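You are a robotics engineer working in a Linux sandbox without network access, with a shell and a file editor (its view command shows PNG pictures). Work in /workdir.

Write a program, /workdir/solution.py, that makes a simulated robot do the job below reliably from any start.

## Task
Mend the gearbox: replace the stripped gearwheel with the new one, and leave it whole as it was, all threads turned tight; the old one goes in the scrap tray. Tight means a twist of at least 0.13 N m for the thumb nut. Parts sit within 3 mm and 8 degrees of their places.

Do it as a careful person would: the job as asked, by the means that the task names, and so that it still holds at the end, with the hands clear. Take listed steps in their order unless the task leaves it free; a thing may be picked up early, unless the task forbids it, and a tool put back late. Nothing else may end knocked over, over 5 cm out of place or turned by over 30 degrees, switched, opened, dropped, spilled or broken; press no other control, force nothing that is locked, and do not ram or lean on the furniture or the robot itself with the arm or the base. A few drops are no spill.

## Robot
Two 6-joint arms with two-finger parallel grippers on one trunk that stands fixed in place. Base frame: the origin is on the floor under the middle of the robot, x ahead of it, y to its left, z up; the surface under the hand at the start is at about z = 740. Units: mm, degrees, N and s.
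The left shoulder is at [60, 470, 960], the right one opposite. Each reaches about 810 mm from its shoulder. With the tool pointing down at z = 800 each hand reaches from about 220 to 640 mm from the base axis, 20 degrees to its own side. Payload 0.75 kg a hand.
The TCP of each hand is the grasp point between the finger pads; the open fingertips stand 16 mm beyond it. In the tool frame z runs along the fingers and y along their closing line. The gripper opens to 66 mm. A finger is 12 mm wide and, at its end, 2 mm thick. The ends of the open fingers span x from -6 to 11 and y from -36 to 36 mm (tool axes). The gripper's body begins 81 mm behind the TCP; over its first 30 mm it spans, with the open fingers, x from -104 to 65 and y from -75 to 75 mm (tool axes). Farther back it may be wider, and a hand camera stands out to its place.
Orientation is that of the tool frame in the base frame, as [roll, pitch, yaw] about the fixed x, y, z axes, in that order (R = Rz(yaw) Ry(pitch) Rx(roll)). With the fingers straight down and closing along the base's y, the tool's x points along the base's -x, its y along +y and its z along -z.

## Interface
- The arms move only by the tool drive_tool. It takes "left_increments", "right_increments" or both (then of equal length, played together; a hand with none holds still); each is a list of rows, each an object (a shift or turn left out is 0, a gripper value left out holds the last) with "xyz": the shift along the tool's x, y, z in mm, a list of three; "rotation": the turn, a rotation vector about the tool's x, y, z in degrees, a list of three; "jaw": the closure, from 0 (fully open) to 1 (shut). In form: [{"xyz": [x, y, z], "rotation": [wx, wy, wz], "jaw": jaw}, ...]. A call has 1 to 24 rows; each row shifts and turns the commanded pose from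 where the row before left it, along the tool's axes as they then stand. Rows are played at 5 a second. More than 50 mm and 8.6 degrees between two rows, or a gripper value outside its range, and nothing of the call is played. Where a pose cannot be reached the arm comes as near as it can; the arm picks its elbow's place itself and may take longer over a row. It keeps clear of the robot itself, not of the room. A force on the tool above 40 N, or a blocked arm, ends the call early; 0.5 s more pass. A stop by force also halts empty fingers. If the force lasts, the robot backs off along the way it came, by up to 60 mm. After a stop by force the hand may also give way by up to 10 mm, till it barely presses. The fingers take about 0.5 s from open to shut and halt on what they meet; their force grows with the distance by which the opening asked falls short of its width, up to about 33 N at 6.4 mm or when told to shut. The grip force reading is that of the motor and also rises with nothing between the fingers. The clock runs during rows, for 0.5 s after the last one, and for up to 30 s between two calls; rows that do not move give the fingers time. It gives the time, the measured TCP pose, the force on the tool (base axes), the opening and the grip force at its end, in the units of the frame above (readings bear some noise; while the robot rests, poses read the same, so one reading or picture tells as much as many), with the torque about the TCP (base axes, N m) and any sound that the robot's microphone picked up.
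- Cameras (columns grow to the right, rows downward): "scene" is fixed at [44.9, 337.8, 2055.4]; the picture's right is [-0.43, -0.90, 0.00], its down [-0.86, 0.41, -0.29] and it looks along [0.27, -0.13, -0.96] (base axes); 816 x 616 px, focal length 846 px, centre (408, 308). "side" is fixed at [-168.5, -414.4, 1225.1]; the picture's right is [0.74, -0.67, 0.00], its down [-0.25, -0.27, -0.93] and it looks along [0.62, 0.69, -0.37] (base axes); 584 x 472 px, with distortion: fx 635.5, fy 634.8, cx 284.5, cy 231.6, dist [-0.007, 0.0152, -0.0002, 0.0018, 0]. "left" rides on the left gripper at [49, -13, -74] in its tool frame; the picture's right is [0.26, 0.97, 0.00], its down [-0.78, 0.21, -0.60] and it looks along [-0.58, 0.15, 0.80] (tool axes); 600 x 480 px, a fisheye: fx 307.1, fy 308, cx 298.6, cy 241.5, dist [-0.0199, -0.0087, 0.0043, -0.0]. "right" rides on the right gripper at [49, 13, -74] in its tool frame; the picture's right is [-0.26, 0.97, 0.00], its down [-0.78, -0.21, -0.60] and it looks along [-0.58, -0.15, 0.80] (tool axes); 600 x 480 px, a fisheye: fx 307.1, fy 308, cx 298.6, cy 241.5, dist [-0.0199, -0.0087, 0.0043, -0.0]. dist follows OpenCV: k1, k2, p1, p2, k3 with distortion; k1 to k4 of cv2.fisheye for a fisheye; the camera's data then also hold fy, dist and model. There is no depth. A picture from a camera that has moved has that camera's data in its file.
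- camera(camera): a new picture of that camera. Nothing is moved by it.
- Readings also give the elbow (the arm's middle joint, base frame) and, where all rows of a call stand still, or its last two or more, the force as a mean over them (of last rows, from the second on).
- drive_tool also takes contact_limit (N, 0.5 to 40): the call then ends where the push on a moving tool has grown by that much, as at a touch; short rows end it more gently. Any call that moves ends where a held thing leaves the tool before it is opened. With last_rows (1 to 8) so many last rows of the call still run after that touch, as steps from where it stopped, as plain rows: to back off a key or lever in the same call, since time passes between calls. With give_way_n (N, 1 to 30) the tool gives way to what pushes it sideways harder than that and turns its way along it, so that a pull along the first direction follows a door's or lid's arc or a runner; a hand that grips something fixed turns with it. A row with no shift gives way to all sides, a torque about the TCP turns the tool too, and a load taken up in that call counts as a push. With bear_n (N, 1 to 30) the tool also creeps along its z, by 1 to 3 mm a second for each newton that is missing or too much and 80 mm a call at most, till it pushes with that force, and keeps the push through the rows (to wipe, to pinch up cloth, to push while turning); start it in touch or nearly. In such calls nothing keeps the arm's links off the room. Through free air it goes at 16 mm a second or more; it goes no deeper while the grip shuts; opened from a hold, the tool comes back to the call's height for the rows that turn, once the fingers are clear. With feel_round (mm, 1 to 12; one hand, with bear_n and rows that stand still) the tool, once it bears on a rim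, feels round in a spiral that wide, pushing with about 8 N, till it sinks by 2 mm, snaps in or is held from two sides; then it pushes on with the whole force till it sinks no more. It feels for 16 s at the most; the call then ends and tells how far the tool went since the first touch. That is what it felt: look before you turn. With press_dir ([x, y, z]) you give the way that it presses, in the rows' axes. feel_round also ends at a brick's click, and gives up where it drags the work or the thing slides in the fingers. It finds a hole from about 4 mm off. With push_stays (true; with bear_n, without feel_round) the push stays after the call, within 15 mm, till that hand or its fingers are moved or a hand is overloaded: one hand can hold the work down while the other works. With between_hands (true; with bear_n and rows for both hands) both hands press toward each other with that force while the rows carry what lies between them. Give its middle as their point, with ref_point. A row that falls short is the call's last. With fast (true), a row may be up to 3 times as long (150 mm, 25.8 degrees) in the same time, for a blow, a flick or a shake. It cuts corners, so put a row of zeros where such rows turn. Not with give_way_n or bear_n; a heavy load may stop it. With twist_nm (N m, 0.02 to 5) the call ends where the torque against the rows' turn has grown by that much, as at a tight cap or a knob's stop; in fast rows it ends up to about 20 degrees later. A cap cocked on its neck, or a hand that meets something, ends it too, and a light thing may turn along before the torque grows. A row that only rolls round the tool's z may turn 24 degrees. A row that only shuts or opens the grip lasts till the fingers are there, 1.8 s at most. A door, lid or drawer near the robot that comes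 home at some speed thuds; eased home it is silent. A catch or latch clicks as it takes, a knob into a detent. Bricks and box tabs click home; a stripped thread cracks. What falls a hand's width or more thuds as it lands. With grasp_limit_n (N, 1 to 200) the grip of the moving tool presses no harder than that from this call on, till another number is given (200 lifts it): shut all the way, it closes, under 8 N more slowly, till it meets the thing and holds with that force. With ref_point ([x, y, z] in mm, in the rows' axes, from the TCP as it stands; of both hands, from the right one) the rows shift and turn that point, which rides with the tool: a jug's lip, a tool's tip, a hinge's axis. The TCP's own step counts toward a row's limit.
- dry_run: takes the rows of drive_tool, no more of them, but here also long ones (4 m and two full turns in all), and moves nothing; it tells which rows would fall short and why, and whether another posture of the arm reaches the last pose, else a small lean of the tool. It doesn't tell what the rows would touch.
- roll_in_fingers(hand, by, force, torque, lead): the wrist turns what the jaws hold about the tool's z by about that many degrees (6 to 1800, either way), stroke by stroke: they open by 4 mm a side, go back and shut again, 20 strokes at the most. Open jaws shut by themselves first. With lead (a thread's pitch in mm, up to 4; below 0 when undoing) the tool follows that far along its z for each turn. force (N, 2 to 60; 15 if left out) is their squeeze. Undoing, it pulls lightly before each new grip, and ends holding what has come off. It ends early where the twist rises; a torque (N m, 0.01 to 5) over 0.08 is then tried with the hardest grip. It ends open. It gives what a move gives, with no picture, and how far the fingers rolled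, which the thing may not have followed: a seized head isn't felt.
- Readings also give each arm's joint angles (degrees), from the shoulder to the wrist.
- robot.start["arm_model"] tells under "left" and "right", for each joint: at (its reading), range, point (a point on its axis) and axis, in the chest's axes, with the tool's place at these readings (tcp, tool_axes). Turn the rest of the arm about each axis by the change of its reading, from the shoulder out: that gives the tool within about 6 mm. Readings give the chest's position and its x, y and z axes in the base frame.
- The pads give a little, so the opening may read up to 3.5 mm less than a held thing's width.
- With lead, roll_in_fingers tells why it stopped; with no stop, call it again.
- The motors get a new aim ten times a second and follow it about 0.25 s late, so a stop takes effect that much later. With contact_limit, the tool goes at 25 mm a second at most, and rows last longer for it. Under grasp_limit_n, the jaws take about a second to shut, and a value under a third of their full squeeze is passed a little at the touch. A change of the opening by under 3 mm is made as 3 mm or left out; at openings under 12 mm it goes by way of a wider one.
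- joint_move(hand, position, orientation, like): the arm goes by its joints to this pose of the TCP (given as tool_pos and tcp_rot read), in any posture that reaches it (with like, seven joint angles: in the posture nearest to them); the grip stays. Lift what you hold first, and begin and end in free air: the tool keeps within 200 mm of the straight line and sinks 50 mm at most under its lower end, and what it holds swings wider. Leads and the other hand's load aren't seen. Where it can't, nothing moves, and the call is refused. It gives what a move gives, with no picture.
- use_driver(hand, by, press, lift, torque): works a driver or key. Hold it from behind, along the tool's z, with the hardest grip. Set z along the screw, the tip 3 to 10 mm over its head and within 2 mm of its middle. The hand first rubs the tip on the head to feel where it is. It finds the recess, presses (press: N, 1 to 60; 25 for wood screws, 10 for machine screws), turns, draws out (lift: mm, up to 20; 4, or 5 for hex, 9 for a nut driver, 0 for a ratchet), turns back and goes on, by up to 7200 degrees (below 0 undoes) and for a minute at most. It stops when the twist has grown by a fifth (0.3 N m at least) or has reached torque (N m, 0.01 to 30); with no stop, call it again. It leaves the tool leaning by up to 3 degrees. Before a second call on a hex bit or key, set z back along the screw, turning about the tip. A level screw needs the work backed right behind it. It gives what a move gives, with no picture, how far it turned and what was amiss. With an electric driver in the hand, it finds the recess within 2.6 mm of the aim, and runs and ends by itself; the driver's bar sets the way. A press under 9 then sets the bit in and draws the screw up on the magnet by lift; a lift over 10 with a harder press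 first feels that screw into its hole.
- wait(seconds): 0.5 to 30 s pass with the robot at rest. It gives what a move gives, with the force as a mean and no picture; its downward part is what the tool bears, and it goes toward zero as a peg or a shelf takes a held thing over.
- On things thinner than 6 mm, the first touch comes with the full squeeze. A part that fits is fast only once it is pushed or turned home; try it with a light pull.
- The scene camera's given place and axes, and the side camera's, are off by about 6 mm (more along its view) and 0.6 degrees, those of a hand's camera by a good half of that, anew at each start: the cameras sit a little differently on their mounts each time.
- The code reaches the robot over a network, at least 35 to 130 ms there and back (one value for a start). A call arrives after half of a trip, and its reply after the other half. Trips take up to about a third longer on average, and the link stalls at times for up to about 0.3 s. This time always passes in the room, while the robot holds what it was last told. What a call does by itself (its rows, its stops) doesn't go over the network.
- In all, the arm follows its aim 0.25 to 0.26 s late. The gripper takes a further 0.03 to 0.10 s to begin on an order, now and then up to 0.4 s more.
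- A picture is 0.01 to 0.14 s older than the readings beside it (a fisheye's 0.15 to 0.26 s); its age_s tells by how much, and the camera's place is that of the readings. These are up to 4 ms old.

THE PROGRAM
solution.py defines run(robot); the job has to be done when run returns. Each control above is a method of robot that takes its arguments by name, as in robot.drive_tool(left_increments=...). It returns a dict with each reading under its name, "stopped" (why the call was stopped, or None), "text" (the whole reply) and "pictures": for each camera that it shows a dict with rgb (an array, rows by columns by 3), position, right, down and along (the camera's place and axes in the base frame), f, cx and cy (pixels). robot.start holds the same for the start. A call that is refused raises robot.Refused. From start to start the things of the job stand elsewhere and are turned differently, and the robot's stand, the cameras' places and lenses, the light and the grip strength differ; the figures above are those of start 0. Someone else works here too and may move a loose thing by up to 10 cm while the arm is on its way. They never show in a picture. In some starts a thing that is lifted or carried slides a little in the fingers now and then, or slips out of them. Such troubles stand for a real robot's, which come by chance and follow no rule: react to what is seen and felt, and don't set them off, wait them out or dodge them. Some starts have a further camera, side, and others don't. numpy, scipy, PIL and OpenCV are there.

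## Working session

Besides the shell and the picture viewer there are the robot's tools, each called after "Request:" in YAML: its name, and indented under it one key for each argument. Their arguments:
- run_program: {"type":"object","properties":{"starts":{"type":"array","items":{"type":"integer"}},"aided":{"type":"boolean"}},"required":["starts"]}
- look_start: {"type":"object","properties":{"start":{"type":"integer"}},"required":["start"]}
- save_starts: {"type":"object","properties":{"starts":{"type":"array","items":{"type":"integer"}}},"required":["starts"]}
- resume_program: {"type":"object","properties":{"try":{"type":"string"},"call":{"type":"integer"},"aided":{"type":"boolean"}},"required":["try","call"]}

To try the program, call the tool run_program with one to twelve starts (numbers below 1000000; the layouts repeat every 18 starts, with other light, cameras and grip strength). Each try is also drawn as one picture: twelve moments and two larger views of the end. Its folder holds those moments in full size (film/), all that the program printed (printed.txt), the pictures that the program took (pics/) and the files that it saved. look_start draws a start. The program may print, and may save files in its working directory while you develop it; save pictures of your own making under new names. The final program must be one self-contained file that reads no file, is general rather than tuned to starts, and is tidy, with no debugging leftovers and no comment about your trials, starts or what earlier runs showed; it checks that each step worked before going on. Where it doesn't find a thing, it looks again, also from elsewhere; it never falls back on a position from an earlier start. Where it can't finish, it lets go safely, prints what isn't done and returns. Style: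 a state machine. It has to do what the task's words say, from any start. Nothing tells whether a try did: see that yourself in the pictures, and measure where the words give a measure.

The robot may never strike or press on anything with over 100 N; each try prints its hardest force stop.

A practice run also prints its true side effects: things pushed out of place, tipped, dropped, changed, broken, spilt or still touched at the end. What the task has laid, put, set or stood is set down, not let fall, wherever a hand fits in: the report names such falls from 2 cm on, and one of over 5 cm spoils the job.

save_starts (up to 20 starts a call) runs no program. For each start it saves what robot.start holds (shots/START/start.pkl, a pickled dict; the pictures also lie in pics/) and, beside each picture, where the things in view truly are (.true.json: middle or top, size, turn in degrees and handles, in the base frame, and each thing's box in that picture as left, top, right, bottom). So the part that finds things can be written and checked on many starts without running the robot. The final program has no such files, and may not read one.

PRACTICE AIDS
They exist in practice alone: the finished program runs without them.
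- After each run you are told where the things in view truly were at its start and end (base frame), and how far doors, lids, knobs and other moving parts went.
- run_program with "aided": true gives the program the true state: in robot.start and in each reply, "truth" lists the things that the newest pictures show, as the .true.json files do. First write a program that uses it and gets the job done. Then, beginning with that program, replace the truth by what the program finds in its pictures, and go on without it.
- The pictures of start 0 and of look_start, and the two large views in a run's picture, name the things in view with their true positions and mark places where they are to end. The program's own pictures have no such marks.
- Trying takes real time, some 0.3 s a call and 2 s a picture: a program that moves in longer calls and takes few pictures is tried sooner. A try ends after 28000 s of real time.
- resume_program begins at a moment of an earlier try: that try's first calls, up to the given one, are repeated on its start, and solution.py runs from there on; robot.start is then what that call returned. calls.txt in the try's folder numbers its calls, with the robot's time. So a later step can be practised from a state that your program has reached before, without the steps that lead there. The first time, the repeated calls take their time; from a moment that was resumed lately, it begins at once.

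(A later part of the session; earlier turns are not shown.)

```bash
cd /workdir; sed -n 1010,1480p solution.py
```

```text
    """The cost and tilt of those stances to which a leaning hand can bring its load."""
    upright = heading(-in_hand[[2, 0], 2])
    return [(cost, tilt) for tilt, cost in stances.items() if LEAN_RANGE[0] <= wrap(upright + tilt) <= LEAN_RANGE[1]]


def standing(solids, R, point):
    """The pose of a body that is turned by R and touches the level of a point, right above it."""
    rims = np.vstack([solid.rim[:, :3] + (0, 0, z) for solid in solids for z in (solid.z0, solid.z1)]) @ R.T
    return frame(R, point - (*rims[:, :2].mean(0), rims[:, 2].min()))


def view_pose(arm, point, distance, yaw=None):
    """A pose that points at a place from a distance, leaning no more than the reach demands."""
    for lean in range(0, 45, 5):
        outward = rot_z(arm.bearing(point))
        R = outward @ turn((0, -lean, 0)) @ outward.T @ pointing_down(arm.bearing(point) if yaw is None else yaw)
        pose = frame(R, np.asarray(point) - R[:, 2] * distance)
        if arm.span(pose) < EASY_SPAN + 10:
            break
    return pose


def carried_level(in_hand, point, yaw):
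    """The tool's pose, at about this yaw, that holds its load level with the load's foot at a point."""
    tool = inv(in_hand)
    return frame(rot_z(yaw - yaw_of(tool)), point) @ tool


# ------------------------------------------------------------------ the cell: what is where, and handling it

TRAVEL_HEIGHT = BOARD_TOP + 150
SIDE_LIMIT = 505.0  # the hands go no farther to the side than about their own shoulders
FRONT_LIMIT = 560.0
BODY_LIMIT = 252.0  # at the height of the table, the robot keeps its grippers ahead of this x
TURNING_LINE = 400.0  # at this y a hand has room to lean both ways
EASY_REACH, LEANING_REACH = 548.0, 635.0
# How far a thing may lie from where it is expected: x, y, z in mm and the turns about them in degrees.
FIRST_SIGHT = (10, 10, 8, 4, 4, 5)
SEEN_BEFORE = (3, 3, 2, 1, 1, 2)
LYING = (5, 5, 4, 1.2, 1.2, 5)
SLANTING = (5, 5, 5, 6, 6, 5)
IN_FINGERS = (3, 0.7, 3, 2, 2.5, 2)
GOOD_FIT = 0.55
HARDEST_GRIP = 200
OUT_OF_REACH = 600  # the cost of a grasp that is not even tried
TRAY_SOLIDS = [Solid(0, 0, 0, 22, (50, 50))]
TRAY_FLOOR = 4.0


@dataclass(eq=False)
class Part:
    """A part of the gearbox. It is mounted, in a hand, or lies loose at `pose`."""
    name: str
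    shape: list
    underside: list
    boss: object
    look: Look
    width: float
    pinch_height: float
    squeeze: float
    x: float = 0.0
    seat: float = 0.0
    guide_top: float = 0.0
    mounted: bool = True
    rise: float = 0.0
    turns_left: float = 0.0
    pose: object = None
    in_hand: object = None
    parking: object = None
    put_away: bool = False
    fallen: bool = False

    @property
    def solids(self):
        return self.shape + self.underside if self.fallen else self.shape

    @property
    def thread(self):
        return THREAD_LENGTH if self.look is NUT_LOOK else 0.0

    def slipped_on(self):
        """Notes that it has been slid onto its pins, as far as it goes without turning."""
        self.mounted, self.rise, self.turns_left = True, self.thread, self.thread / THREAD_PITCH

    @property
    def round(self):
        return np.isscalar(self.look.half)

    @property
    def in_place(self):
        return self.mounted and self.rise < self.thread + 3

    @property
    def capsized(self):
        """Whether it is held so aslant that the hand needs room to lean, if it is to right it."""
        return self.in_hand is not None and lean_of(self.in_hand) > 35

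    @property
    def radius(self):
        return float(np.max(self.look.half))

    def grip_point(self, place):
        """Where the pads are to take it: a little below the middle of its rim, whichever way up it lies."""
        middle = (self.shape[0].z0 + self.shape[0].z1) / 2
        return apply(place, (0, 0, middle)) - (0, 0, middle - self.pinch_height)


def nut(name, x):
    return Part(name, nut_solids(), NUT_UNDERSIDE, NUT_COLLAR, NUT_LOOK, 25.5, 7.0, 15, x, NUT_SEAT, STUD_TOP)


def gear(name, look, mounted):
    shape = gear_solids()
    return Part(name, shape, GEAR_UNDERSIDE, shape[1], look, 48.5, 4.5, 25, PIN_X, GEAR_SEAT, PIN_TOP, mounted)


class Cell:
    """The robot's knowledge of the workplace, and its ways of looking at things and moving them."""

    def __init__(self, robot):
        self.robot = robot
        self.left, self.right = Arm(robot, "left"), Arm(robot, "right")
        self.nuts = [nut("left thumb nut", -STUD_X), nut("right thumb nut", STUD_X)]
        self.bar = Part("bearing bar", bar_solids(), BAR_UNDERSIDE, None, BAR_LOOK, 21.3, 4.5, 30, 0.0, BAR_SEAT, STUD_TOP)
        self.old_gear = gear("stripped gearwheel", OLD_GEAR_LOOK, True)
        self.new_gear = gear("new gearwheel", NEW_GEAR_LOOK, False)
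        self.parts = self.nuts + [self.bar, self.old_gear, self.new_gear]
        self.table = FreeSpace((400, self.left.shoulder[1] - 30))
        self.board = self.box = self.tray = None
        self.errand = None  # an arm, and the part that it is to fetch for the other one
        self.failed_grasps = []

    def other(self, arm):
        return self.right if arm is self.left else self.left

    # ---- what stands where

    def gearbox(self, without=None):
        on = [part for part in self.parts if part.mounted and part is not without]
        return gearbox_solids(self.old_gear in on or self.new_gear in on, self.bar in on,
                              {part.x: part.rise for part in self.nuts if part in on})

    def seat_of(self, part):
        return self.box @ shift(part.x, 0, part.seat)

    def place_of(self, part):
        return raised(self.seat_of(part), part.rise) if part.mounted else part.pose

    def over_pins(self, part):
        """Whether a part lies so near its seat that a pin may be in one of its holes."""
        off = gap(self.seat_of(part), self.place_of(part))
        return norm(off[:2]) < (15 if part.round else 70) and off[2] > -8

    def loose(self):
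        return [part for part in self.parts if not part.mounted and part.in_hand is None and part.pose is not None]

    def too_far(self, arm, part):
        """Whether a loose part lies so far from an arm that the other one had better fetch it."""
        return arm.reach(part.pose[:3, 3]) > max(LEANING_REACH - 15, self.other(arm).reach(part.pose[:3, 3]) + 20)

    def awkwardness(self, arm, pose, opening, part, tray=True):
        """A cost for a pose at which the hand takes or leaves a part: stretch, lean, twist and crowding."""
        points = apply(pose, hand_points(opening))
        tall = [(self.gearbox(without=part), self.box)] + [(TRAY_SOLIDS, self.tray)] * tray
        low = [(other.solids[:1], other.pose) for other in self.loose() if other is not part]
        across = self.board[:3, 1] * np.sign(self.board[0, 1])
        beyond_board = ((points - self.board[:3, 3]) @ across).max() - BOARD_LOOK.half[1]
        bearing, reach = arm.bearing(pose[:3, 3]), arm.reach(pose[:3, 3])
        twisted = abs(wrap(yaw_of(pose) - bearing))
        outward, sideways, _ = np.degrees(np.arcsin(np.clip(rot_z(-bearing) @ pose[:3, 2], -1, 1)))
        strain = 1.5 * max(0.0, arm.span(pose) - EASY_SPAN) + 30 * max(0.0, outward - np.clip((reach - 260) / 6, 5, 31)) \
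            + 0.6 * lean_of(pose) + 0.03 * twisted + 400 * (twisted + 1.2 * abs(sideways) > 165)
        crowding = (30 if lean_of(pose) > 32 else 3) * max(0.0, 10 - clearance(points, tall)) \
            + 3 * max(0.0, 10 - clearance(points, low)) + 0.3 * max(0.0, beyond_board - 25)
        trespass = max(0.0, np.abs(points[:, 1]).max() - max(SIDE_LIMIT + 110, abs(pose[1, 3]) + 12)) \
            + 5 * max(0.0, BODY_LIMIT - apply(pose, (0, 0, -80))[0])
        return strain + crowding + 20 * trespass

    def yaws_for(self, arm, part, place):
        if not part.round:
            return heading(place[:3, 0]) + np.array([0, 180])
        if 20 < tilt_of(place) < 160:
            return heading(place[:3, 2]) + np.array([0, 180])
        return arm.bearing(place[:3, 3]) + np.arange(-150, 151, 15)

    def choose_grasp(self, arm, part, place):
        """The cost, yaw and lean of the best grasp of a part at a place."""
        point, stances = part.grip_point(place), FLAT if part is self.old_gear or self.errand else ON_TABLE
        loose_bar = not (part.round or part.mounted)
        may_lean_far = (loose_bar or self.floor_at(point) == TABLE_TOP) and arm.reach(point) < 520
        choices = []
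        for lean in LEANS + STEEP_LEANS * bool(may_lean_far):
            if choices and min(choices)[0] < 0.6 * abs(lean):
                break
            for yaw in self.yaws_for(arm, part, place):
                pose = grasp_pose(point, yaw, lean)
                slope = np.degrees(abs(pose[:3, 1] @ place[:3, 2]))
                cost = self.awkwardness(arm, pose, part.width + 16, part) + 4 * max(0.0, slope - 2) \
                    + min(ways_down(inv(pose) @ place, stances))[0] \
                    + 30 * sum(norm(gap(pose, other)) < 20 for other in self.failed_grasps)
                if loose_bar:
                    room = clearance(apply(pose, hand_points(part.width + 16)), [(self.gearbox(), self.box)])
                    cost += self.awkwardness(arm, self.seat_of(part) @ inv(place) @ pose, part.width + 10, part) \
                        + 10 * max(0.0, 9 - room)
                choices.append((cost, yaw, lean))
        return min(choices)

    def choose_parking(self, part):
        """A free place on the table for a part. The small parts leave room for the bar."""
        grid, room = self.table.grid, self.table.radii() - part.radius
        taken = [(other, other.pose[:3, 3]) for other in self.loose()]
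        if self.bar not in self.loose() and self.bar.parking is not None and not part.capsized:
            taken.append((self.bar, self.bar.parking))
        for other, point in taken:
            if other is not part:
                room = np.minimum(room, np.linalg.norm((grid - point)[..., :2], axis=2) - other.radius - part.radius)
        distance = np.linalg.norm((grid - self.box[:3, 3])[..., :2], axis=2)
        reach = np.linalg.norm((grid - self.left.shoulder)[..., :2], axis=2)
        merit = np.minimum(room, 32) - 0.03 * np.abs(distance - 260) - 0.1 * np.abs(reach - np.clip(reach, 280, 480))
        if part.capsized:
            merit += 0.2 * np.minimum(room, 80) - 0.3 * np.abs(grid[..., 1] - TURNING_LINE) - 0.1 * np.abs(reach - 370)
        allowed = (grid[..., 0] > BODY_LIMIT + 15) & (grid[..., 1] < SIDE_LIMIT)
        best = np.unravel_index(np.where(allowed, merit, -np.inf).argmax(), merit.shape)
        part.parking = grid[best]
        return room[best]

    def meeting_place(self, part):
        """The free place on the board that both arms reach best."""
        def cost(point):
            room = min(clearance(point[None], bodies) - part.radius, point[0] - BODY_LIMIT)
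            return max(self.left.reach(point), self.right.reach(point)) + 3 * max(0.0, 35 - room) + 1000 * (room < 8)

        bodies = [(self.gearbox(), self.box), (TRAY_SOLIDS, self.tray)] + [(o.solids, o.pose) for o in self.loose()]
        xs, ys = (np.linspace(-half, half, 21) for half in np.array(BOARD_LOOK.half) - part.radius - 15)
        return min(apply(self.board, [(x, y, 0) for x in xs for y in ys]), key=cost)

    def survey_table(self, arm):
        self.travel(arm, frame(pointing_down(0), (350, arm.shoulder[1] - 20, 1040)))
        picture = arm.picture()
        self.table.update(picture, self.load_of(arm))

    # ---- moving

    def travel(self, arm, goal, opening=None):
        """Goes to a pose by way of a height at which the hand and its load clear everything."""
        def overhead(pose):
            x, y, z = pose[:3, 3]
            return frame(pose[:3, :3], (x, np.clip(y, -SIDE_LIMIT, SIDE_LIMIT), max(z, TRAVEL_HEIGHT)))

        if norm(gap(arm.pose, goal)[:2]) > 40 or norm(gap(arm.pose, goal)[3:]) > 30:
            if norm(gap(arm.pose, overhead(arm.pose))) > 12:
                arm.move(overhead(arm.pose))
            if norm(gap(goal, overhead(goal))) > 12:
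                arm.move(overhead(goal), opening=opening)
        arm.move(goal, opening=opening)

    def rest(self, arm):
        home = frame(pointing_down(0), (290, arm.shoulder[1], 990))
        if norm(gap(arm.pose, home)[:3]) > 30:
            self.travel(arm, home)

    def make_way(self, arm):
        self.rest(self.other(arm))

    # ---- looking

    def scene_pictures(self):
        for camera in ("scene", "side"):
            if camera in self.robot.start["pictures"]:
                yield Picture(self.robot.camera(camera=camera)["pictures"][camera])

    def pictures_around(self, arm, point, distance):
        """Pictures of a place from above it and then from all around."""
        for x, y in ((0, 0), (0, 100), (0, -100), (-90, 0), (80, 0)):
            aim = np.clip(np.asarray(point) + (x, y, 0), (0, -SIDE_LIMIT, 0), (FRONT_LIMIT, SIDE_LIMIT, np.inf))
            self.travel(arm, view_pose(arm, aim, distance), opening=None if arm.load else FULL_OPENING)
            yield arm.picture()

    def load_of(self, arm):
        return [(arm.load.solids, arm.pose @ arm.load.in_hand)] if arm.load else []

    def accept_gearbox(self, arm, seen):
        """The gearbox stands level on the board, so what it seems to lack of that is the arm's own error."""
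        before = arm.pose
        arm.correct(levelled(seen, BOARD_TOP) @ inv(seen) @ before)
        self.box = levelled(arm.pose @ inv(before) @ seen, BOARD_TOP)

    def fix(self, arm):
        """Takes a close look at the gearbox, and returns the picture."""
        picture, solids, others = arm.picture(), self.gearbox(), self.load_of(arm)
        seen, score = locate(picture, solids, self.box, SEEN_BEFORE, others, 10)
        if score < GOOD_FIT + 0.15:
            wider = locate(picture, solids, self.box, FIRST_SIGHT, others, 50, (-4, 0, 4), (-4, 0, 4))
            if wider[1] > score + 0.05:
                seen, score = wider
        if score < GOOD_FIT:
            raise Trouble("the gearbox is not where it was")
        self.accept_gearbox(arm, seen)
        picture.pose = arm.pose @ arm.mount
        return picture

    def learn_roll(self, arm):
        """Measures the offset of the wrist's roll: with it wrong, the gearbox seems to shift as the hand passes over."""
        centre, views = apply(self.box, (0, 0, 60)), []
        for side in (-60, 60):
            self.travel(arm, view_pose(arm, centre + rot_z(arm.bearing(centre)) @ (0, side, 0), 130))
            self.fix(arm)
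            views.append((arm.joints, inv(arm.pose) @ self.box))
        tools = [arm.forward(joints + arm.offsets)[0] for joints, _ in views]
        boxes = [levelled(tool @ seen) for tool, (_, seen) in zip(tools, views)]
        way = gap(*tools)[:2]
        seen_way = gap(*[box @ inv(seen) for box, (_, seen) in zip(boxes, views)])[:2] - gap(*boxes)[:2]
        error = wrap(heading(seen_way) - heading(way))
        if abs(error) > 14 or abs(norm(seen_way) - norm(way)) > 5 or abs(gap(*boxes)[5]) > 1.5:
            raise Trouble("the gearbox has moved between two looks")
        arm.offsets[5] += error * arm.clockwise
        arm.roll_known, self.box = True, levelled(arm.pose @ views[1][1], BOARD_TOP)

    def gearbox_guesses(self, picture):
        """Ever more poses at which to search: the last one, those of the blue bar, then all around."""
        yield [self.box]
        if self.bar.mounted:
            for _, pose in find_shapes(picture, GEARBOX_LOOK, self.box[:3, 3], 150, BOARD_TOP, 0.6)[:2]:
                yield [turned_like(pose, self.box)]
        yield [shift(x, y) @ self.box @ frame(rot_z(yaw))
               for x in range(-100, 101, 50) for y in range(-100, 101, 50) for yaw in range(-40, 41, 8)]

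    def find_gearbox(self, arm, doubtful=None):
        """Finds the gearbox from above, and returns the picture. A `doubtful` part may or may not be on its pins."""
        self.make_way(arm)
        solids = self.gearbox()
        for picture in self.pictures_around(arm, apply(self.box, (doubtful.x if doubtful else 0, 0, 60)), 130):
            others = self.load_of(arm)
            if doubtful:
                others.append((doubtful.solids, raised(self.seat_of(doubtful), doubtful.thread)))
            for guesses in self.gearbox_guesses(picture):
                if len(guesses) > 1:
                    slid = sorted((slide(picture, solids, guess, 45, others) for guess in guesses), key=lambda s: -s[0])
                    guesses = [levelled(pose, BOARD_TOP) for _, pose in slid[:5]]
                seen, score = best_fit(locate(picture, solids, guess, FIRST_SIGHT, others, 50, (-4, 0, 4), (-8, 0, 8))
                                       for guess in guesses)
                if score > GOOD_FIT + 0.1:
                    self.accept_gearbox(arm, seen)
                    if not arm.roll_known:
                        self.learn_roll(arm)
                        return self.find_gearbox(arm, doubtful)
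                    picture.pose = arm.pose @ arm.mount
                    return picture
        raise Trouble("the gearbox cannot be found")

    def floor_at(self, point):
        on_board = (np.abs(apply(inv(self.board), point)[:2]) < BOARD_LOOK.half).all()
        return BOARD_TOP if on_board else TABLE_TOP

    def is_twin(self, picture, part, pose):
        """Whether what a picture shows at this pose is the part's twin, whose place is known."""
        eye = picture.pose[:3, 3]
        sight = unit(part.grip_point(pose) - eye)
        return any(norm(np.cross(other.grip_point(self.place_of(other)) - eye, sight)) < 16 for other in self.parts
                   if other is not part and other.width == part.width and other.in_hand is None)

    def is_hidden(self, picture, point):
        """Whether the gearbox stands between the camera and a point."""
        eye, point = apply(inv(self.box), [picture.pose[:3, 3], point])
        return any(solid.hides(eye, point[None])[0] for solid in self.gearbox())

    def may_lie(self, picture, part, pose):
        """Whether a part could rest at this pose: within reach, on the gearbox or on the floor beside it."""
        middle = apply(pose, (0, 0, 7))
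        on_gearbox = (np.abs(apply(inv(self.box), middle)[:2]) < (75, 33)).all()
        height = middle[2] - self.floor_at(middle) - PLATE_TOP * on_gearbox
        return -8 < height < part.radius + 12 + 45 * on_gearbox and not self.is_twin(picture, part, pose) \
            and min(self.left.reach(middle), self.right.reach(middle)) < LEANING_REACH + 50 and middle[0] < FRONT_LIMIT + 50

    def spot(self, picture, part, centre, radius):
        """The pose of a loose part that a hand's picture shows within `radius` of a point, or None."""
        seen = (self.spot_fallen if part.fallen else self.spot_upright)(picture, part, centre, radius)
        return None if seen is None else turned_like(seen, part.pose)

    def spot_upright(self, picture, part, centre, radius):
        found = [pose for look in part.look.variants()
                 for _, pose in find_shapes(picture, look, centre, radius, self.floor_at(centre), 0.6)[:6]
                 if not self.is_hidden(picture, part.grip_point(pose))]
        for pose in sorted(found, key=lambda pose: norm(pose[:3, 3] - centre)):
            seen, score = locate(picture, part.solids, pose, (5, 5, 8, 1.2, 1.2, 5), (), 8, (0,), (-9, 0, 9))
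            if score < GOOD_FIT + 0.2:
                slants = [seen @ frame(turn(rot_z(way) @ (12, 0, 0)), (0, 0, dz))
                          for way in range(0, 360, 60) for dz in (0, 5)]
                slanted = best_fit(refine(picture, part.solids, start, start, SLANTING) for start in slants)
                if slanted[1] > score + 0.1:
                    seen, score = slanted
            if score > GOOD_FIT + 0.08 and not self.is_twin(picture, part, seen):
                return seen
        return None

    def spot_fallen(self, picture, part, centre, radius):
        places, floors = [], self.floor_at(centre) + np.array((0, PLATE_TOP, BAR_SEAT))
        for pose in fallen_places(picture, part.look, centre, radius, floors):
            u = picture.project(pose[:3, 3])
            if self.may_lie(picture, part, pose) and all(norm(u - picture.project(other[:3, 3])) > 15 for other in places):
                places.append(pose)
        fits = [fit for place in places[:4] for fit in any_way_up(picture, part.solids, part.boss, place)]
        if not part.round:
            fits += [fit for place in places[:4] for fit in on_narrow_side(picture, part.solids, place, floors[0])]
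            fits += on_studs(picture, part.solids, self.seat_of(part))
        fits = [(pose, merit) for pose, merit in fits
                if norm((pose[:3, 3] - centre)[:2]) < radius + 20 and self.may_lie(picture, part, pose)
                and any(stands_out(picture, look, part.shape[0], pose) > 0.7 for look in part.look.variants())]
        seen, merit = best_fit(fits + [(part.pose, 0.0)])
        return seen if merit > GOOD_FIT + (0.25 if part.round and 45 < tilt_of(seen) < 135 else 0.1) else None

    def notice_neighbours(self, picture, part):
        for other in self.loose():
            if other is not part and other is not self.old_gear and norm(gap(part.pose, other.pose)[:2]) < 250:
                seen = self.spot(picture, other, other.pose[:3, 3], 120)
                other.pose = other.pose if seen is None else seen

    def find_part(self, arm, part):
        """Looks for a loose part near its last place, then all over the arm's side and any way up. True if found."""
        self.make_way(arm)
        last = part.pose
        elsewhere = [np.array((400, share * arm.shoulder[1], TABLE_TOP)) for share in (1.1, 0.6, 0.1)]
        for centre in [last[:3, 3]] + sorted(elsewhere, key=lambda point: norm(point - last[:3, 3])):
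            for picture in self.pictures_around(arm, centre, 165):
                seen = self.spot(picture, part, centre, 220)
                if seen is not None:
                    part.pose = seen
                    self.notice_neighbours(picture, part)
                    if not part.fallen or self.too_far(arm, part) or self.study(arm, part):
                        return True
            part.fallen = True
        part.pose = last
        return False

    def study(self, arm, part):
        """Looks at a fallen part from close by, from one side after another. True once two looks agree on how it lies."""
        def view(yaw, lean):
            return raised(grasp_pose(point + 20 * pointing_down(yaw)[:, 0], yaw, lean), 60)

        point, tried = part.grip_point(part.pose), []
        for _ in range(4):
            tried.append(yaw_of(arm.pose))
            _, yaw, lean = min((self.awkwardness(arm, view(yaw, lean), FULL_OPENING, part)
                                + 40 * sum(abs(wrap(yaw - other)) < 45 for other in tried), yaw, lean)
                               for yaw in arm.bearing(point) + np.arange(-120, 121, 30) for lean in LEANS[::2])
            self.travel(arm, view(yaw, lean), FULL_OPENING)
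            before, seen = part.pose, self.spot(arm.picture(), part, point, 40)
            if seen is not None:
                part.pose = seen
                if abs(wrap(tilt_of(inv(before) @ seen), 360 if part.round else 180)) < 15:
                    part.fallen = tilt_of(seen) > 10
                    part.pose = levelled(seen) if part.round and not part.fallen else seen
                    return True
        return False

    def look_closer(self, arm, part):
        if part.mounted:
            self.fix(arm)
            return
        picture = arm.picture()
        seen, score = locate(picture, part.solids, part.pose, SLANTING if part.fallen else LYING, (),
                             45 if part.fallen else 20, (0,), (-3, 0, 3))
        if score < GOOD_FIT - 0.1:
            raise Trouble(f"the {part.name} is not where it was")
        part.pose = seen

    def check_hold(self, arm, picture=None):
        """Sees how the load sits in the fingers. Tells whether it is held square and deep enough to be fitted."""
        part = arm.load
        if arm.opening < part.width - 5:
            raise Trouble(f"the {part.name} has slipped out")
```

```bash
cd /workdir; sed -n 1480,1850p solution.py
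```

```text
            raise Trouble(f"the {part.name} has slipped out")
        picture, guess = picture or arm.picture(), arm.pose @ part.in_hand
        seen, score = locate(picture, part.solids, guess, IN_FINGERS, (), 14, (0,), (-4, 0, 4))
        if score < GOOD_FIT - 0.1:
            return False
        part.in_hand = inv(arm.pose) @ seen
        off = apply(part.in_hand, (0, 0, part.pinch_height)) - PINCH
        return lean_of(part.in_hand) < 12 and abs(off[0]) < 7 and -3 < off[2] < 6

    def height_on_gearbox(self, picture, part, spread=3.0):
        """How far above its seat a part is seen, and how well it is seen."""
        body = [(self.gearbox(without=part), self.box)]
        seat = self.seat_of(part)
        seen, score = best_fit(refine(picture, part.solids, raised(seat, part.rise + dz), raised(seat, part.rise),
                                      (0.3, 0.3, spread, 0.5, 0.5, 0.3), body, (4, 3, 2, 2))
                               for dz in spread * np.arange(-1, 1.1, 0.5))
        return seen[2, 3] - seat[2, 3], score

    # ---- taking and leaving

    def close_on(self, arm, part, yaw, lean, squeeze, off_centre=0.0):
        """Comes down on a part in steps, each with a fresh look, and shuts the fingers on it."""
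        def grasp():
            place = self.place_of(part) @ shift(off_centre)
            along = yaw if part.round else yaw + wrap(heading(place[:3, 0]) - yaw, 180)
            return grasp_pose(part.grip_point(place), along, lean)

        for height in (55, 18):
            self.travel(arm, raised(grasp(), height), opening=min(FULL_OPENING, part.width + 18))
            self.look_closer(arm, part)
        self.failed_grasps.append(grasp())
        arm.move(grasp(), step=8)
        arm.settle(grasp(), loose=1.5)
        arm.shut(squeeze)
        if abs(arm.opening - part.width) > 4:
            raise Trouble(f"the fingers have missed the {part.name}")
        self.failed_grasps.clear()

    def lift(self, arm, part):
        """Draws a gripped part straight up, off its pins if it is on any, and sees that it alone has come along."""
        start, mounted, from_pins, part.pose = arm.pose, part.mounted, self.over_pins(part), self.place_of(part)
        height = 12 + from_pins * (part.guide_top - part.seat - part.rise * mounted)
        arm.load, part.in_hand, part.mounted, part.put_away = part, inv(start) @ part.pose, False, False
        part.in_hand[1, 3] -= apply(part.in_hand, (0, 0, part.pinch_height))[1]  # the fingers centre what they shut on
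        arm.move(raised(start, height), step=4, learn=False)
        picture = arm.picture()
        if from_pins:
            body, _ = best_fit(locate(picture, self.gearbox(), guess, SEEN_BEFORE, self.load_of(arm), 10)
                               for guess in (self.box, arm.pose @ inv(start) @ self.box))
            risen = gap(self.box @ shift(part.x), body @ shift(part.x))[2]
            if gap(start, arm.pose)[2] - risen < height - 12:
                self.failed_grasps.append(start)
                arm.move(start, step=4, learn=False)
                part.mounted = mounted
                self.let_go(arm, part)
                raise Trouble(f"the {part.name} sticks to the gearbox")
        self.check_hold(arm, picture)
        arm.move(raised(start, height + 15))

    def pick_up(self, arm, part):
        if arm.load is part:
            return
        if part.mounted:
            self.find_gearbox(arm)
        elif not self.find_part(arm, part) or self.too_far(arm, part):
            self.errand = self.other(arm), part
            raise Trouble(f"the {arm.side} arm does not find the {part.name} within its reach")
        elif not part.round and abs(part.pose[2, 1]) > 0.6:
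            self.tip_over(arm, part)
            raise Trouble(f"the {part.name} stood on a narrow side")
        self.take(arm, part)

    def tip_over(self, arm, part):
        """Takes the bar by the edge that points up, tilts it past its balance and draws the fingers out."""
        def tipped(pose, angle):
            R = turn(angle * part.pose[:3, 0])
            return raised(frame(R, foot - R @ foot) @ pose, 6)

        def cost(yaw, lean, angle):
            pose = grasp_pose(edge.grip_point(part.pose), yaw, lean)
            return self.awkwardness(arm, pose, 28, part) + self.awkwardness(arm, tipped(pose, angle), 24, part)

        edge = replace(part, width=10.0, pinch_height=8.0)
        foot = part.grip_point(part.pose) - (0, 0, part.width / 2)
        yaw, lean, angle = min(itertools.product(self.yaws_for(arm, part, part.pose), LEANS, (-38, 38)),
                               key=lambda choice: cost(*choice))
        if cost(yaw, lean, angle) > 2 * OUT_OF_REACH:
            raise Trouble(f"the hand cannot get at the {part.name}")
        self.close_on(arm, edge, yaw, lean, part.squeeze)
        end = tipped(arm.pose, angle)
        arm.move(end, step=4, learn=False)
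        arm.open(24)
        arm.move(end @ shift(z=-35), step=8)

    def take(self, arm, part):
        """Grips a part and lifts it. A bar that lies close to the gearbox may be taken nearer one of its ends.

        One that hangs aslant on a stud is best taken by its lower end; lifted elsewhere, it jams.
        """
        place = self.place_of(part)
        slope = place[2, 0] * self.over_pins(part)
        hemmed_in = not (part.round or part.mounted) and clearance(place[None, :3, 3], [(self.gearbox(), self.box)]) < 70
        choices = [(*self.choose_grasp(arm, part, place @ shift(x)), x) for x in (0,) + (-52, -28, 28, 52) * bool(hemmed_in)]
        cost, yaw, lean, off_centre = min(choices, key=lambda c: c[0] + 0.2 * abs(c[3]) + 20 * slope * c[3])
        if cost > OUT_OF_REACH:
            raise Trouble(f"the hand cannot get at the {part.name}")
        self.close_on(arm, part, yaw, lean, part.squeeze, off_centre)
        self.lift(arm, part)

    def let_go(self, arm, part, spare=12):
        start = arm.pose
        arm.load = part.in_hand = None
        arm.relax()
        arm.open(part.width + spare)
        arm.move(raised(start, 35), step=12)

    def set_down(self, arm, part, point, stances):
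        """Lowers the load till it stands at a point, in the best stance that the hand can give it, and lets go."""
        def pose_for(yaw, tilt):
            tool = carried_level(part.in_hand, point, yaw)
            R = turn(-tilt * tool[:3, 1]) @ (tool @ part.in_hand)[:3, :3]
            return standing(part.shape + part.underside, R, point) @ inv(part.in_hand)

        outside = norm((point - self.tray[:3, 3])[:2]) > 30
        spare = 12 if outside else 8
        # A part is stood on its edge from the side, since only from there can the hand lean far enough both ways.
        choices = [(cost, arm.bearing(point) + twisted, tilt) for cost, tilt in ways_down(part.in_hand, stances)
                   for twisted in range(-90, 91, 15) if abs(tilt) != 90 or abs(twisted) > 70]
        _, yaw, tilt = min((cost + self.awkwardness(arm, pose_for(yaw, tilt), part.width + spare, part, outside), yaw, tilt)
                           for cost, yaw, tilt in choices)
        self.travel(arm, raised(pose_for(yaw, tilt), 35))
        self.check_hold(arm)
        goal = pose_for(yaw, tilt)
        arm.move(raised(goal, 9), step=10)
        arm.settle(moved(goal, np.r_[8 * arm.drift(point), 0, 0, 0]), loose=4, tries=2)
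        arm.dip(5 - gap(arm.pose, goal)[2])
        if gap(goal, arm.pose)[2] > (11 if part.fallen else 5):
            self.table.bar(point)
            raise Trouble(f"the {part.name} has not come down to the surface")
        part.pose, part.fallen = arm.pose @ part.in_hand, part.fallen or abs(tilt) > 45
        if abs(tilt) <= 45:
            part.pose = levelled(part.pose, point[2])
        self.let_go(arm, part, spare)

    def free_place(self, arm, part):
        """A place on the table for the load, after a look from beside it to see that it is still free."""
        self.choose_parking(part)
        for _ in range(3):
            planned = part.parking
            self.travel(arm, frame(pointing_down(0), (planned[0], planned[1] - 60 - part.radius, TRAVEL_HEIGHT)))
            picture = arm.picture()
            self.table.update(picture, self.load_of(arm))
            if self.choose_parking(part) < 8:
                self.survey_table(arm)
                self.choose_parking(part)
            elif norm(part.parking - planned) < 40:
                break
        if self.choose_parking(part) < 2:
            self.table.barred[:] = False
            raise Trouble(f"there is no free place for the {part.name}")
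        return part.parking

    def park(self, arm, part):
        """Puts a part on the table, upright. One that has fallen on its back is turned over a quarter at a time."""
        for _ in range(4):
            self.pick_up(arm, part)
            point, capsized = self.free_place(arm, part), part.capsized
            self.set_down(arm, part, point, ON_TABLE)
            if not capsized:
                return
            if 45 < tilt_of(part.pose) < 135:
                self.take(arm, part)
                self.set_down(arm, part, point, ON_TABLE)
        raise Trouble(f"the {part.name} cannot be turned upright")

    def slide_gearbox(self, target):
        """Takes the gearbox by its bar and shifts it with most of its weight borne, lest the board come along."""
        def bearing_weight(pose):
            return arm.posture(raised(pose @ hold, 8 * (arm.reach(pose[:3, 3]) / 470) ** 2))

        arm, bar = self.left, self.bar
        self.find_gearbox(arm)
        farther = max(self.box, target, key=lambda pose: arm.reach(pose[:3, 3]))
        here, self.box = self.box, farther
        _, yaw, lean = self.choose_grasp(arm, bar, self.place_of(bar))
        self.box = here
        self.close_on(arm, bar, yaw + heading(here[:3, 0]) - heading(farther[:3, 0]), lean, HARDEST_GRIP)
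        hold = inv(self.box) @ arm.pose
        try:
            start = bearing_weight(self.box)
            arm.go(start, step=3, learn=False)
            arm.go(bearing_weight(target), step=6, learn=False, start=start)
            arm.move(raised(target @ hold, -1), step=3, learn=False)
        finally:
            self.box = levelled(arm.pose @ inv(hold), BOARD_TOP)
        self.let_go(arm, bar, 20)
        self.find_gearbox(arm)

    def mount(self, arm, part):
        """Finds the tips of the pins with the part in the hand, slides it down on them and lets go."""
        tip = apply(self.box, (part.x, 0, part.guide_top))
        seat = self.seat_of(part)
        choices = []
        for yaw in self.yaws_for(arm, part, seat):
            pose = carried_level(part.in_hand, seat[:3, 3], yaw)
            reversed_ends = not part.round and (pose @ part.in_hand)[:3, 0] @ seat[:3, 0] < 0
            choices.append((self.awkwardness(arm, pose, part.width + 10, part) + 40 * reversed_ends, yaw))
        yaw = min(choices)[1]

        def holding(height, aside=(0, 0, 0)):
            point = apply(self.box, (part.x, 0, height)) + aside
            if part.round:
                return carried_level(part.in_hand, point, yaw)
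            poses = [frame(self.box[:3, :3] @ rot_z(end), point) @ inv(part.in_hand) for end in (0, 180)]
            return min(poses, key=lambda pose: abs(wrap(yaw_of(pose) - yaw)))

        def above_tip():
            """The height of the part's highest hole over the tips."""
            holes = [(0, 0, 0)] if part.round else [(-STUD_X, 0, 0), (STUD_X, 0, 0)]
            return apply(inv(self.box) @ arm.pose @ part.in_hand, holes)[:, 2].max() - part.guide_top

        beside = pointing_down(yaw) @ (0, 24, 0) * (not part.round)
        self.travel(arm, holding(STUD_TOP + 30, beside))
        self.check_hold(arm, self.fix(arm))
        for attempt in range(10):
            arm.move(holding(part.guide_top + 5, beside))
            if not self.check_hold(arm, self.fix(arm)):
                raise Trouble(f"the {part.name} sits askew in the fingers")
            search = rot_z(137.5 * attempt) @ (0.35 * np.sqrt(max(0, attempt - 2)), 0, 0)
            drift = arm.drift(tip)
            arm.move(holding(part.guide_top, 4 * drift + search), step=10)
            arm.settle(holding(part.guide_top, 3.5 * drift + search), 0.7, 8, drift, 3 if part.round else 0.3)
            arm.dip(above_tip() + 5)
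            self.check_hold(arm)
            if above_tip() < -2.4:
                break
            arm.move(holding(part.guide_top + 5), step=5, learn=False)
        else:
            raise Trouble(f"the {part.name} does not find its place")
        arm.move(holding(part.seat + part.thread - 2), step=3, learn=False)
        self.check_hold(arm)
        if above_tip() + part.guide_top > part.seat + part.thread + 4:
            raise Trouble(f"the {part.name} sticks above its seat")
        part.pose = arm.pose @ part.in_hand
        part.slipped_on()
        self.let_go(arm, part, 10)
        self.look_on_pins(self.fix(arm), part)
        if not part.in_place:
            raise Trouble(f"the {part.name} does not sit in its place")

    def look_on_pins(self, picture, part):
        """Learns whether a part that was let go over its pins is on them. A bar that is not quite down may hang aslant."""
        part.slipped_on()
        height, score = self.height_on_gearbox(picture, part)
        part.rise = part.rise if height < part.thread + 3 else height
        if part.round:
            part.mounted = score > GOOD_FIT - 0.15
        else:
            part.mounted = part.in_place and score > GOOD_FIT + 0.08
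            part.fallen = not part.mounted


# ------------------------------------------------------------------ the job

STROKE = 330.0
STROKE_RISE = THREAD_PITCH * STROKE / 360
SEATED = 0.07  # N m
TIGHT = ((0.21, 4), (0.17, 14))  # a nut is tight once it has resisted with either twist (N m) so many times
TRIES = 10


class State(Enum):
    GET_READY = "getting ready"
    SURVEY = "finding the gearbox, the new gearwheel and the scrap tray"
    DRAW_NEAR = "drawing the gearbox within reach"
    REMOVE_NUTS = "taking the thumb nuts off"
    REMOVE_BAR = "taking the bearing bar off"
    SCRAP_GEAR = "putting the stripped gearwheel in the scrap tray"
    FIT_GEAR = "fitting the new gearwheel"
    FIT_BAR = "fitting the bearing bar"
    FIT_NUTS = "screwing the thumb nuts tight"
    INSPECT = "checking the mended gearbox"
    PUT_BACK = "putting the gearbox back"
    RECOVER = "getting clear"
    FETCH = "fetching a part with the other arm"
    GIVE_UP = "giving up"
    DONE = "done"


class Job(Cell):
    """The state machine. Each state returns the next one; after a Trouble it is entered again, by way of RECOVER."""

    def __init__(self, robot):
        super().__init__(robot)
        self.state = self.step = State.GET_READY
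        self.setbacks = Trouble, robot.Refused, ValueError, cv2.error
        self.troubles = Counter()
        self.home = None
        self.twists = {part: [] for part in self.nuts}  # what each nut has resisted with while being tightened

    def run(self):
        while self.state is not State.DONE:
            if self.state not in (State.RECOVER, State.FETCH, State.GIVE_UP):
                self.step = self.state
            try:
                self.state = getattr(self, self.state.name.lower())()
            except self.setbacks as trouble:
                print(f"While {self.state.value}: {trouble}.")
                self.troubles[self.step] += 1
                self.step = getattr(trouble, "go_back", None) or self.step
                self.state = State.RECOVER if max(self.troubles.values()) < TRIES else State.GIVE_UP

    # ---- states

    def get_ready(self):
        for arm in (self.left, self.right):
            arm.sync()
            self.rest(arm)
            arm.calibrate()
        return State.SURVEY

    def survey(self):
        arm = self.left
        for picture in self.overviews():
            self.board = self.best(self.board, picture, BOARD_LOOK, (420, 0), 400, 0.55)
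            if self.board is not None:
                centre = self.board[:3, 3]
                self.box = self.best(self.box, picture, GEARBOX_LOOK, centre, 220, 0.8)
                self.tray = self.best(self.tray, picture, TRAY_LOOK, centre, 380, 0.7)
                self.new_gear.pose = self.best(self.new_gear.pose, picture, NEW_GEAR_LOOK, centre, 380, 0.85)
            if all(pose is not None for pose in (self.box, self.tray, self.new_gear.pose)):
                break
        else:
            raise Trouble("not everything is in sight")
        rough = self.box
        picture = self.find_gearbox(arm)
        error = shift(*gap(rough, self.box)[:2])
        if norm(error[:3, 3]) < 40:
            self.board, self.tray, self.new_gear.pose = error @ self.board, error @ self.tray, error @ self.new_gear.pose
        ring = [(PIN_X + 20 * np.cos(a), y * np.sin(a), 70) for a in np.radians(range(50, 131, 10)) for y in (20, -20)]
        rings = np.array([apply(self.box @ frame(rot_z(end)), ring) for end in (0, 180)])
        ochre = np.nansum(log_colours(picture, picture.project(rings)) @ YELLOW, axis=1)
        self.box = self.home = self.box @ frame(rot_z(180 * np.argmax(ochre)))
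        self.survey_table(arm)
        if self.choose_parking(self.bar) < 2:
            raise Trouble("there is no room on the table")
        return State.DRAW_NEAR

    def draw_near(self):
        gear = self.new_gear
        target = self.working_place()
        here, self.box = self.box, target
        cost, _, lean = self.choose_grasp(self.left, gear, gear.pose)
        self.box = here
        in_the_way = self.swept_clearance(target, gear.pose[None, :3, 3]) < gear.radius + 12
        if self.left.load or lean or cost > 20 or in_the_way:
            self.park(self.left, gear)
        if norm(gap(self.box, target)) > 8:
            self.slide_gearbox(target)
            if self.overreach(self.box) > 12:
                raise Trouble("the gearbox is still out of reach")
        return State.REMOVE_NUTS

    def remove_nuts(self):
        for part in self.nuts:
            if part.mounted:
                self.unscrew(part)
            if not part.put_away:
                self.park(self.left, part)
                part.put_away = True
        return State.REMOVE_BAR
```

```bash
cd /workdir; sed -n 1850,2125p solution.py; ls runs/078_start234; grep -nE "open\(['\"]|pickle|truth|imwrite|\.save\(|TODO|debug|DEBUG|import os|import sys" solution.py; python -m pyflakes solution.py 2>&1 | head
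```

```text
        return State.REMOVE_BAR

    def remove_bar(self):
        self.park(self.left, self.bar)
        return State.SCRAP_GEAR

    def scrap_gear(self):
        gear, box = self.old_gear, self.box
        arm = next((arm for arm in (self.left, self.right) if arm.load), None) or self.scrap_arm()
        try:
            self.pick_up(arm, gear)
            self.find_tray(arm)
            centre = apply(self.tray, (0, 0, TRAY_FLOOR))
            nearer = np.clip(arm.reach(centre) - 600, 0, 10) * unit((arm.shoulder - centre) * (1, 1, 0))
            self.set_down(arm, gear, centre + nearer, FLAT)
            seen = self.spot(self.find_tray(arm), gear, centre, 60)
        finally:
            if arm is self.right:
                self.box = box  # the two arms disagree by more than the gearbox has moved
        if seen is None or np.abs(apply(inv(self.tray), seen[:3, 3])[:2]).max() > 30:
            raise Trouble("the stripped gearwheel does not lie in the tray")
        return State.FIT_GEAR

    def fit_gear(self):
        self.fit(self.new_gear)
        return State.FIT_BAR

    def fit_bar(self):
        self.fit(self.bar)
        return State.FIT_NUTS

    def fit_nuts(self):
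        for part in reversed(self.nuts):
            if not self.is_tight(part):
                self.fit(part)
                self.screw_down(part)
                self.tighten(part)
        return State.INSPECT

    def inspect(self):
        arm = self.left
        self.find_gearbox(arm)
        for part in self.nuts:
            self.travel(arm, view_pose(arm, self.place_of(part)[:3, 3], 60), opening=FULL_OPENING)
            height, score = self.height_on_gearbox(self.fix(arm), part, 1.5)
            if height > 3 or score < GOOD_FIT - 0.15:
                self.twists[part].clear()
                raise Trouble(f"the {part.name} is not down on the bar", State.FIT_NUTS)
        return State.PUT_BACK

    def put_back(self):
        for _ in range(3):
            off = gap(self.box, self.home)
            if norm(off[:2]) < 18 and abs(off[5]) < 10:
                break
            self.slide_gearbox(self.home)
        else:
            raise Trouble("the gearbox does not go back to its place")
        for arm in (self.left, self.right):
            self.rest(arm)
        twists = " and ".join(f"{np.mean(sorted(felt)[-4:]):.2f}" for felt in self.twists.values())
        print(f"The gearbox is mended, its nuts tightened to {twists} N m; the stripped gearwheel is in the scrap tray.")
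        return State.DONE

    def recover(self):
        """Raises the hands, each either open or holding a part, and learns what has become of a lost part."""
        for arm in (self.left, self.right):
            part, start = arm.load, arm.pose
            if part and arm.opening < part.width - 5:
                self.lose(arm)
            if not arm.load:
                arm.relax()
                arm.open(arm.opening + 16)
            if start[2, 3] < TRAVEL_HEIGHT - 12:
                arm.move(raised(start, min(30, TRAVEL_HEIGHT - start[2, 3])), step=5, learn=False)
            if part and not arm.load and norm(gap(part.pose, self.seat_of(part))[:2]) < 30:
                self.look_on_pins(self.find_gearbox(arm, part), part)
        return State.FETCH if self.errand else self.step

    def fetch(self):
        """Brings a part that has strayed beyond one arm to a place that both of them reach."""
        arm, part = self.errand
        try:
            self.find_gearbox(arm)
            self.pick_up(arm, part)
            self.set_down(arm, part, self.meeting_place(part), FLAT)
        finally:
            self.errand = (arm, part) if arm.load else None
        self.find_gearbox(self.other(arm))
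        return self.step

    def give_up(self):
        for arm in (self.left, self.right):
            part = arm.load
            with suppress(*self.setbacks):
                if part and arm.opening > part.width - 5:
                    self.choose_parking(part)
                    self.set_down(arm, part, part.parking if arm is self.left else self.meeting_place(part), FLAT)
            with suppress(*self.setbacks):
                if not arm.load or arm.pose[2, 3] < BOARD_TOP + 45:
                    arm.open(arm.opening + 16)
                self.rest(arm)
        steps = list(State)
        print("Not done:", "; ".join(step.value for step in steps[steps.index(self.step):steps.index(State.RECOVER)]) + ".")
        return State.DONE

    # ---- the survey

    def overviews(self):
        for arm in (self.left, self.right):
            self.rest(arm)
        yield from self.scene_pictures()
        for arm in (self.left, self.right):
            self.make_way(arm)
            centre = (400, 0) if self.board is None else self.board[:2, 3]
            yield from self.pictures_around(arm, (centre[0], centre[1] + 0.2 * arm.shoulder[1], BOARD_TOP), 260)

    @staticmethod
    def best(known, picture, look, centre, radius, least):
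        if known is not None:
            return known
        found = find_shapes(picture, look, np.asarray(centre, float), radius, BOARD_TOP, least)
        return found[0][1] if found else None

    def find_tray(self, arm):
        for picture in self.pictures_around(arm, self.tray[:3, 3], 190):
            found = self.best(None, picture, TRAY_LOOK, self.tray[:3, 3], 200, 0.6)
            if found is not None:
                self.tray = found
                return picture
        raise Trouble("the scrap tray cannot be found")

    # ---- the place to work at

    def scrap_arm(self):
        """The left arm does all the work, except that the right one serves a tray which is beyond its reach."""
        left, right = (arm.reach(self.tray[:3, 3]) for arm in (self.left, self.right))
        return self.left if left < max(right, LEANING_REACH + 25) else self.right

    def overreach(self, box):
        """By how much a gearbox at this pose lies too far from the arms that are to work on it."""
        studs = max(self.left.reach(apply(box, (x, 0, 0))) for x in (-STUD_X, STUD_X))
        pin = self.scrap_arm().reach(apply(box, (PIN_X, 0, 0)))
        return max(0.0, studs - EASY_REACH) + 0.5 * max(0.0, pin - LEANING_REACH)

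    def swept_clearance(self, target, points):
        foot, way = gearbox_solids(False, False, {})[:1], gap(self.box, target)
        return clearance(points * (1, 1, 0), [(foot, moved(self.box, way * t)) for t in (0.25, 0.5, 0.75, 1)])

    def working_place(self):
        """The nearest pose on the board at which the gearbox is within easy reach."""
        if self.overreach(self.box) < 6:
            return self.box
        corners = [(x, y, 0) for x in (-78, 78) for y in (-36, 36)]
        tray = apply(self.tray, TRAY_SOLIDS[0].rim[::4, :3])
        places = []
        for x, y, yaw in itertools.product(range(-160, 161, 10), range(-160, 161, 10), range(-30, 31, 10)):
            pose = moved(self.box, np.array((x, y, 0, 0, 0, yaw), float))
            if (np.abs(apply(inv(self.board) @ pose, corners)[:, :2]) < np.array(BOARD_LOOK.half) - 6).all():
                places.append((np.hypot(x, y) + abs(yaw) + 8 * self.overreach(pose), pose))
        places.sort(key=lambda place: place[0])
        return next((pose for _, pose in places if self.swept_clearance(pose, tray) > 10), self.box)

    # ---- fitting parts

    def fit(self, part):
        """Mounts a part. If it is not held square, it is first put down and taken again."""
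        arm = self.left
        if arm.load is part:
            self.find_gearbox(arm)
        for _ in range(4):
            if part.in_place:
                return
            self.pick_up(arm, part)
            if self.check_hold(arm) and not part.fallen:
                return self.mount(arm, part)
            self.park(arm, part)
        raise Trouble(f"the {part.name} cannot be taken square")

    def lose(self, arm):
        part = arm.load
        last = arm.pose @ part.in_hand
        part.pose = levelled(last, self.floor_at(last[:3, 3]))
        arm.load = part.in_hand = None
        for other in self.loose():
            other.fallen |= other.look is part.look  # its twin too, since the one may be taken for the other

    def grip_nut(self, part, twist, squeeze):
        """Grips a nut on its stud, on the wrist's axis and with the wrist turned by `twist` from its middle."""
        arm = self.left

        def grasp():
            top = apply(self.place_of(part), (0, 0, part.pinch_height + PINCH[2]))
            return frame(pointing_down(arm.bearing(top) + twist), top)

        arm.relax()
        arm.open(42)
        if norm(gap(arm.pose, grasp())[:3]) > 8:
            self.find_gearbox(arm)
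            self.travel(arm, raised(grasp(), 25), opening=42)
            self.fix(arm)
            arm.move(grasp(), step=8)
        else:
            arm.spin(wrap(yaw_of(arm.pose) - arm.bearing(arm.pose[:3, 3])) - twist)
        height, score = self.height_on_gearbox(self.fix(arm), part, 1.5)
        if score < GOOD_FIT - 0.1:
            raise Trouble(f"the {part.name} is not on its stud")
        part.rise = max(0.0, height)
        arm.settle(grasp(), loose=1.3, tries=4)
        arm.shut(squeeze)
        if abs(arm.opening - part.width) > 3:
            raise Trouble(f"the fingers have missed the {part.name}")

    def unscrew(self, part):
        """Turns a nut till both the count of its turns and its seen height say that it is free, and lifts it."""
        arm = self.left
        for _ in range(12):
            self.grip_nut(part, -STROKE / 2, HARDEST_GRIP if part.rise < 0.5 else part.squeeze)
            arm.spin(-STROKE)
            part.turns_left += STROKE / 360
            free = min(part.rise + STROKE_RISE, part.turns_left * THREAD_PITCH) > THREAD_LENGTH + 0.25
            part.rise = min(THREAD_LENGTH, part.rise + STROKE_RISE)
            if free:
                return self.lift(arm, part)
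        raise Trouble(f"the {part.name} does not come off")

    def turn_in_steps(self, step, farthest):
        """Turns the gripped nut on, and yields the twist that is felt after each step."""
        for _ in range(int(farthest / step)):
            self.left.spin(step)
            yield self.left.felt_twist()

    def screw_down(self, part):
        """Runs a nut down in whole strokes while it cannot yet be seated, then feels its way to the seat."""
        for _ in range(12):
            free_run = part.turns_left > STROKE / 360 + 0.3
            self.grip_nut(part, STROKE / 2, part.squeeze if free_run else HARDEST_GRIP)
            part.turns_left -= STROKE / 360
            if free_run:
                self.left.spin(STROKE, sink=1)
            elif any(twist >= SEATED for twist in self.turn_in_steps(12, STROKE)):
                return
            part.rise = max(0.0, part.rise - STROKE_RISE)
        raise Trouble(f"the {part.name} does not come down on the bar")

    def is_tight(self, part):
        return any(sum(twist >= least for twist in self.twists[part]) >= times for least, times in TIGHT)

    def tighten(self, part):
        """Tightens a seated nut. The fingers close across the bar, so that it stays between them.

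        A stroke ends early if the hand is drawn aside, by fingers that walk off the nut or a gearbox that turns along.
        """
        arm = self.left
        for _ in range(6):
            across = heading(self.box[:3, 0]) + 20 - arm.bearing(self.place_of(part)[:3, 3])
            self.grip_nut(part, wrap(across, 180), HARDEST_GRIP)
            if part.rise > 3:
                raise Trouble(f"the {part.name} binds above the bar")
            start = arm.pose
            for twist in self.turn_in_steps(3, 48):
                self.twists[part].append(twist)
                if self.is_tight(part):
                    return self.let_go(arm, part, 16)
                if norm(gap(start, arm.pose)[:3]) > 5:
                    break
        raise Trouble(f"the {part.name} does not get tight")


def run(robot):
    Job(robot).run()
calls.txt
film
film.png
pics
printed.txt
solution.py
python3.13: No module named pyflakes
```

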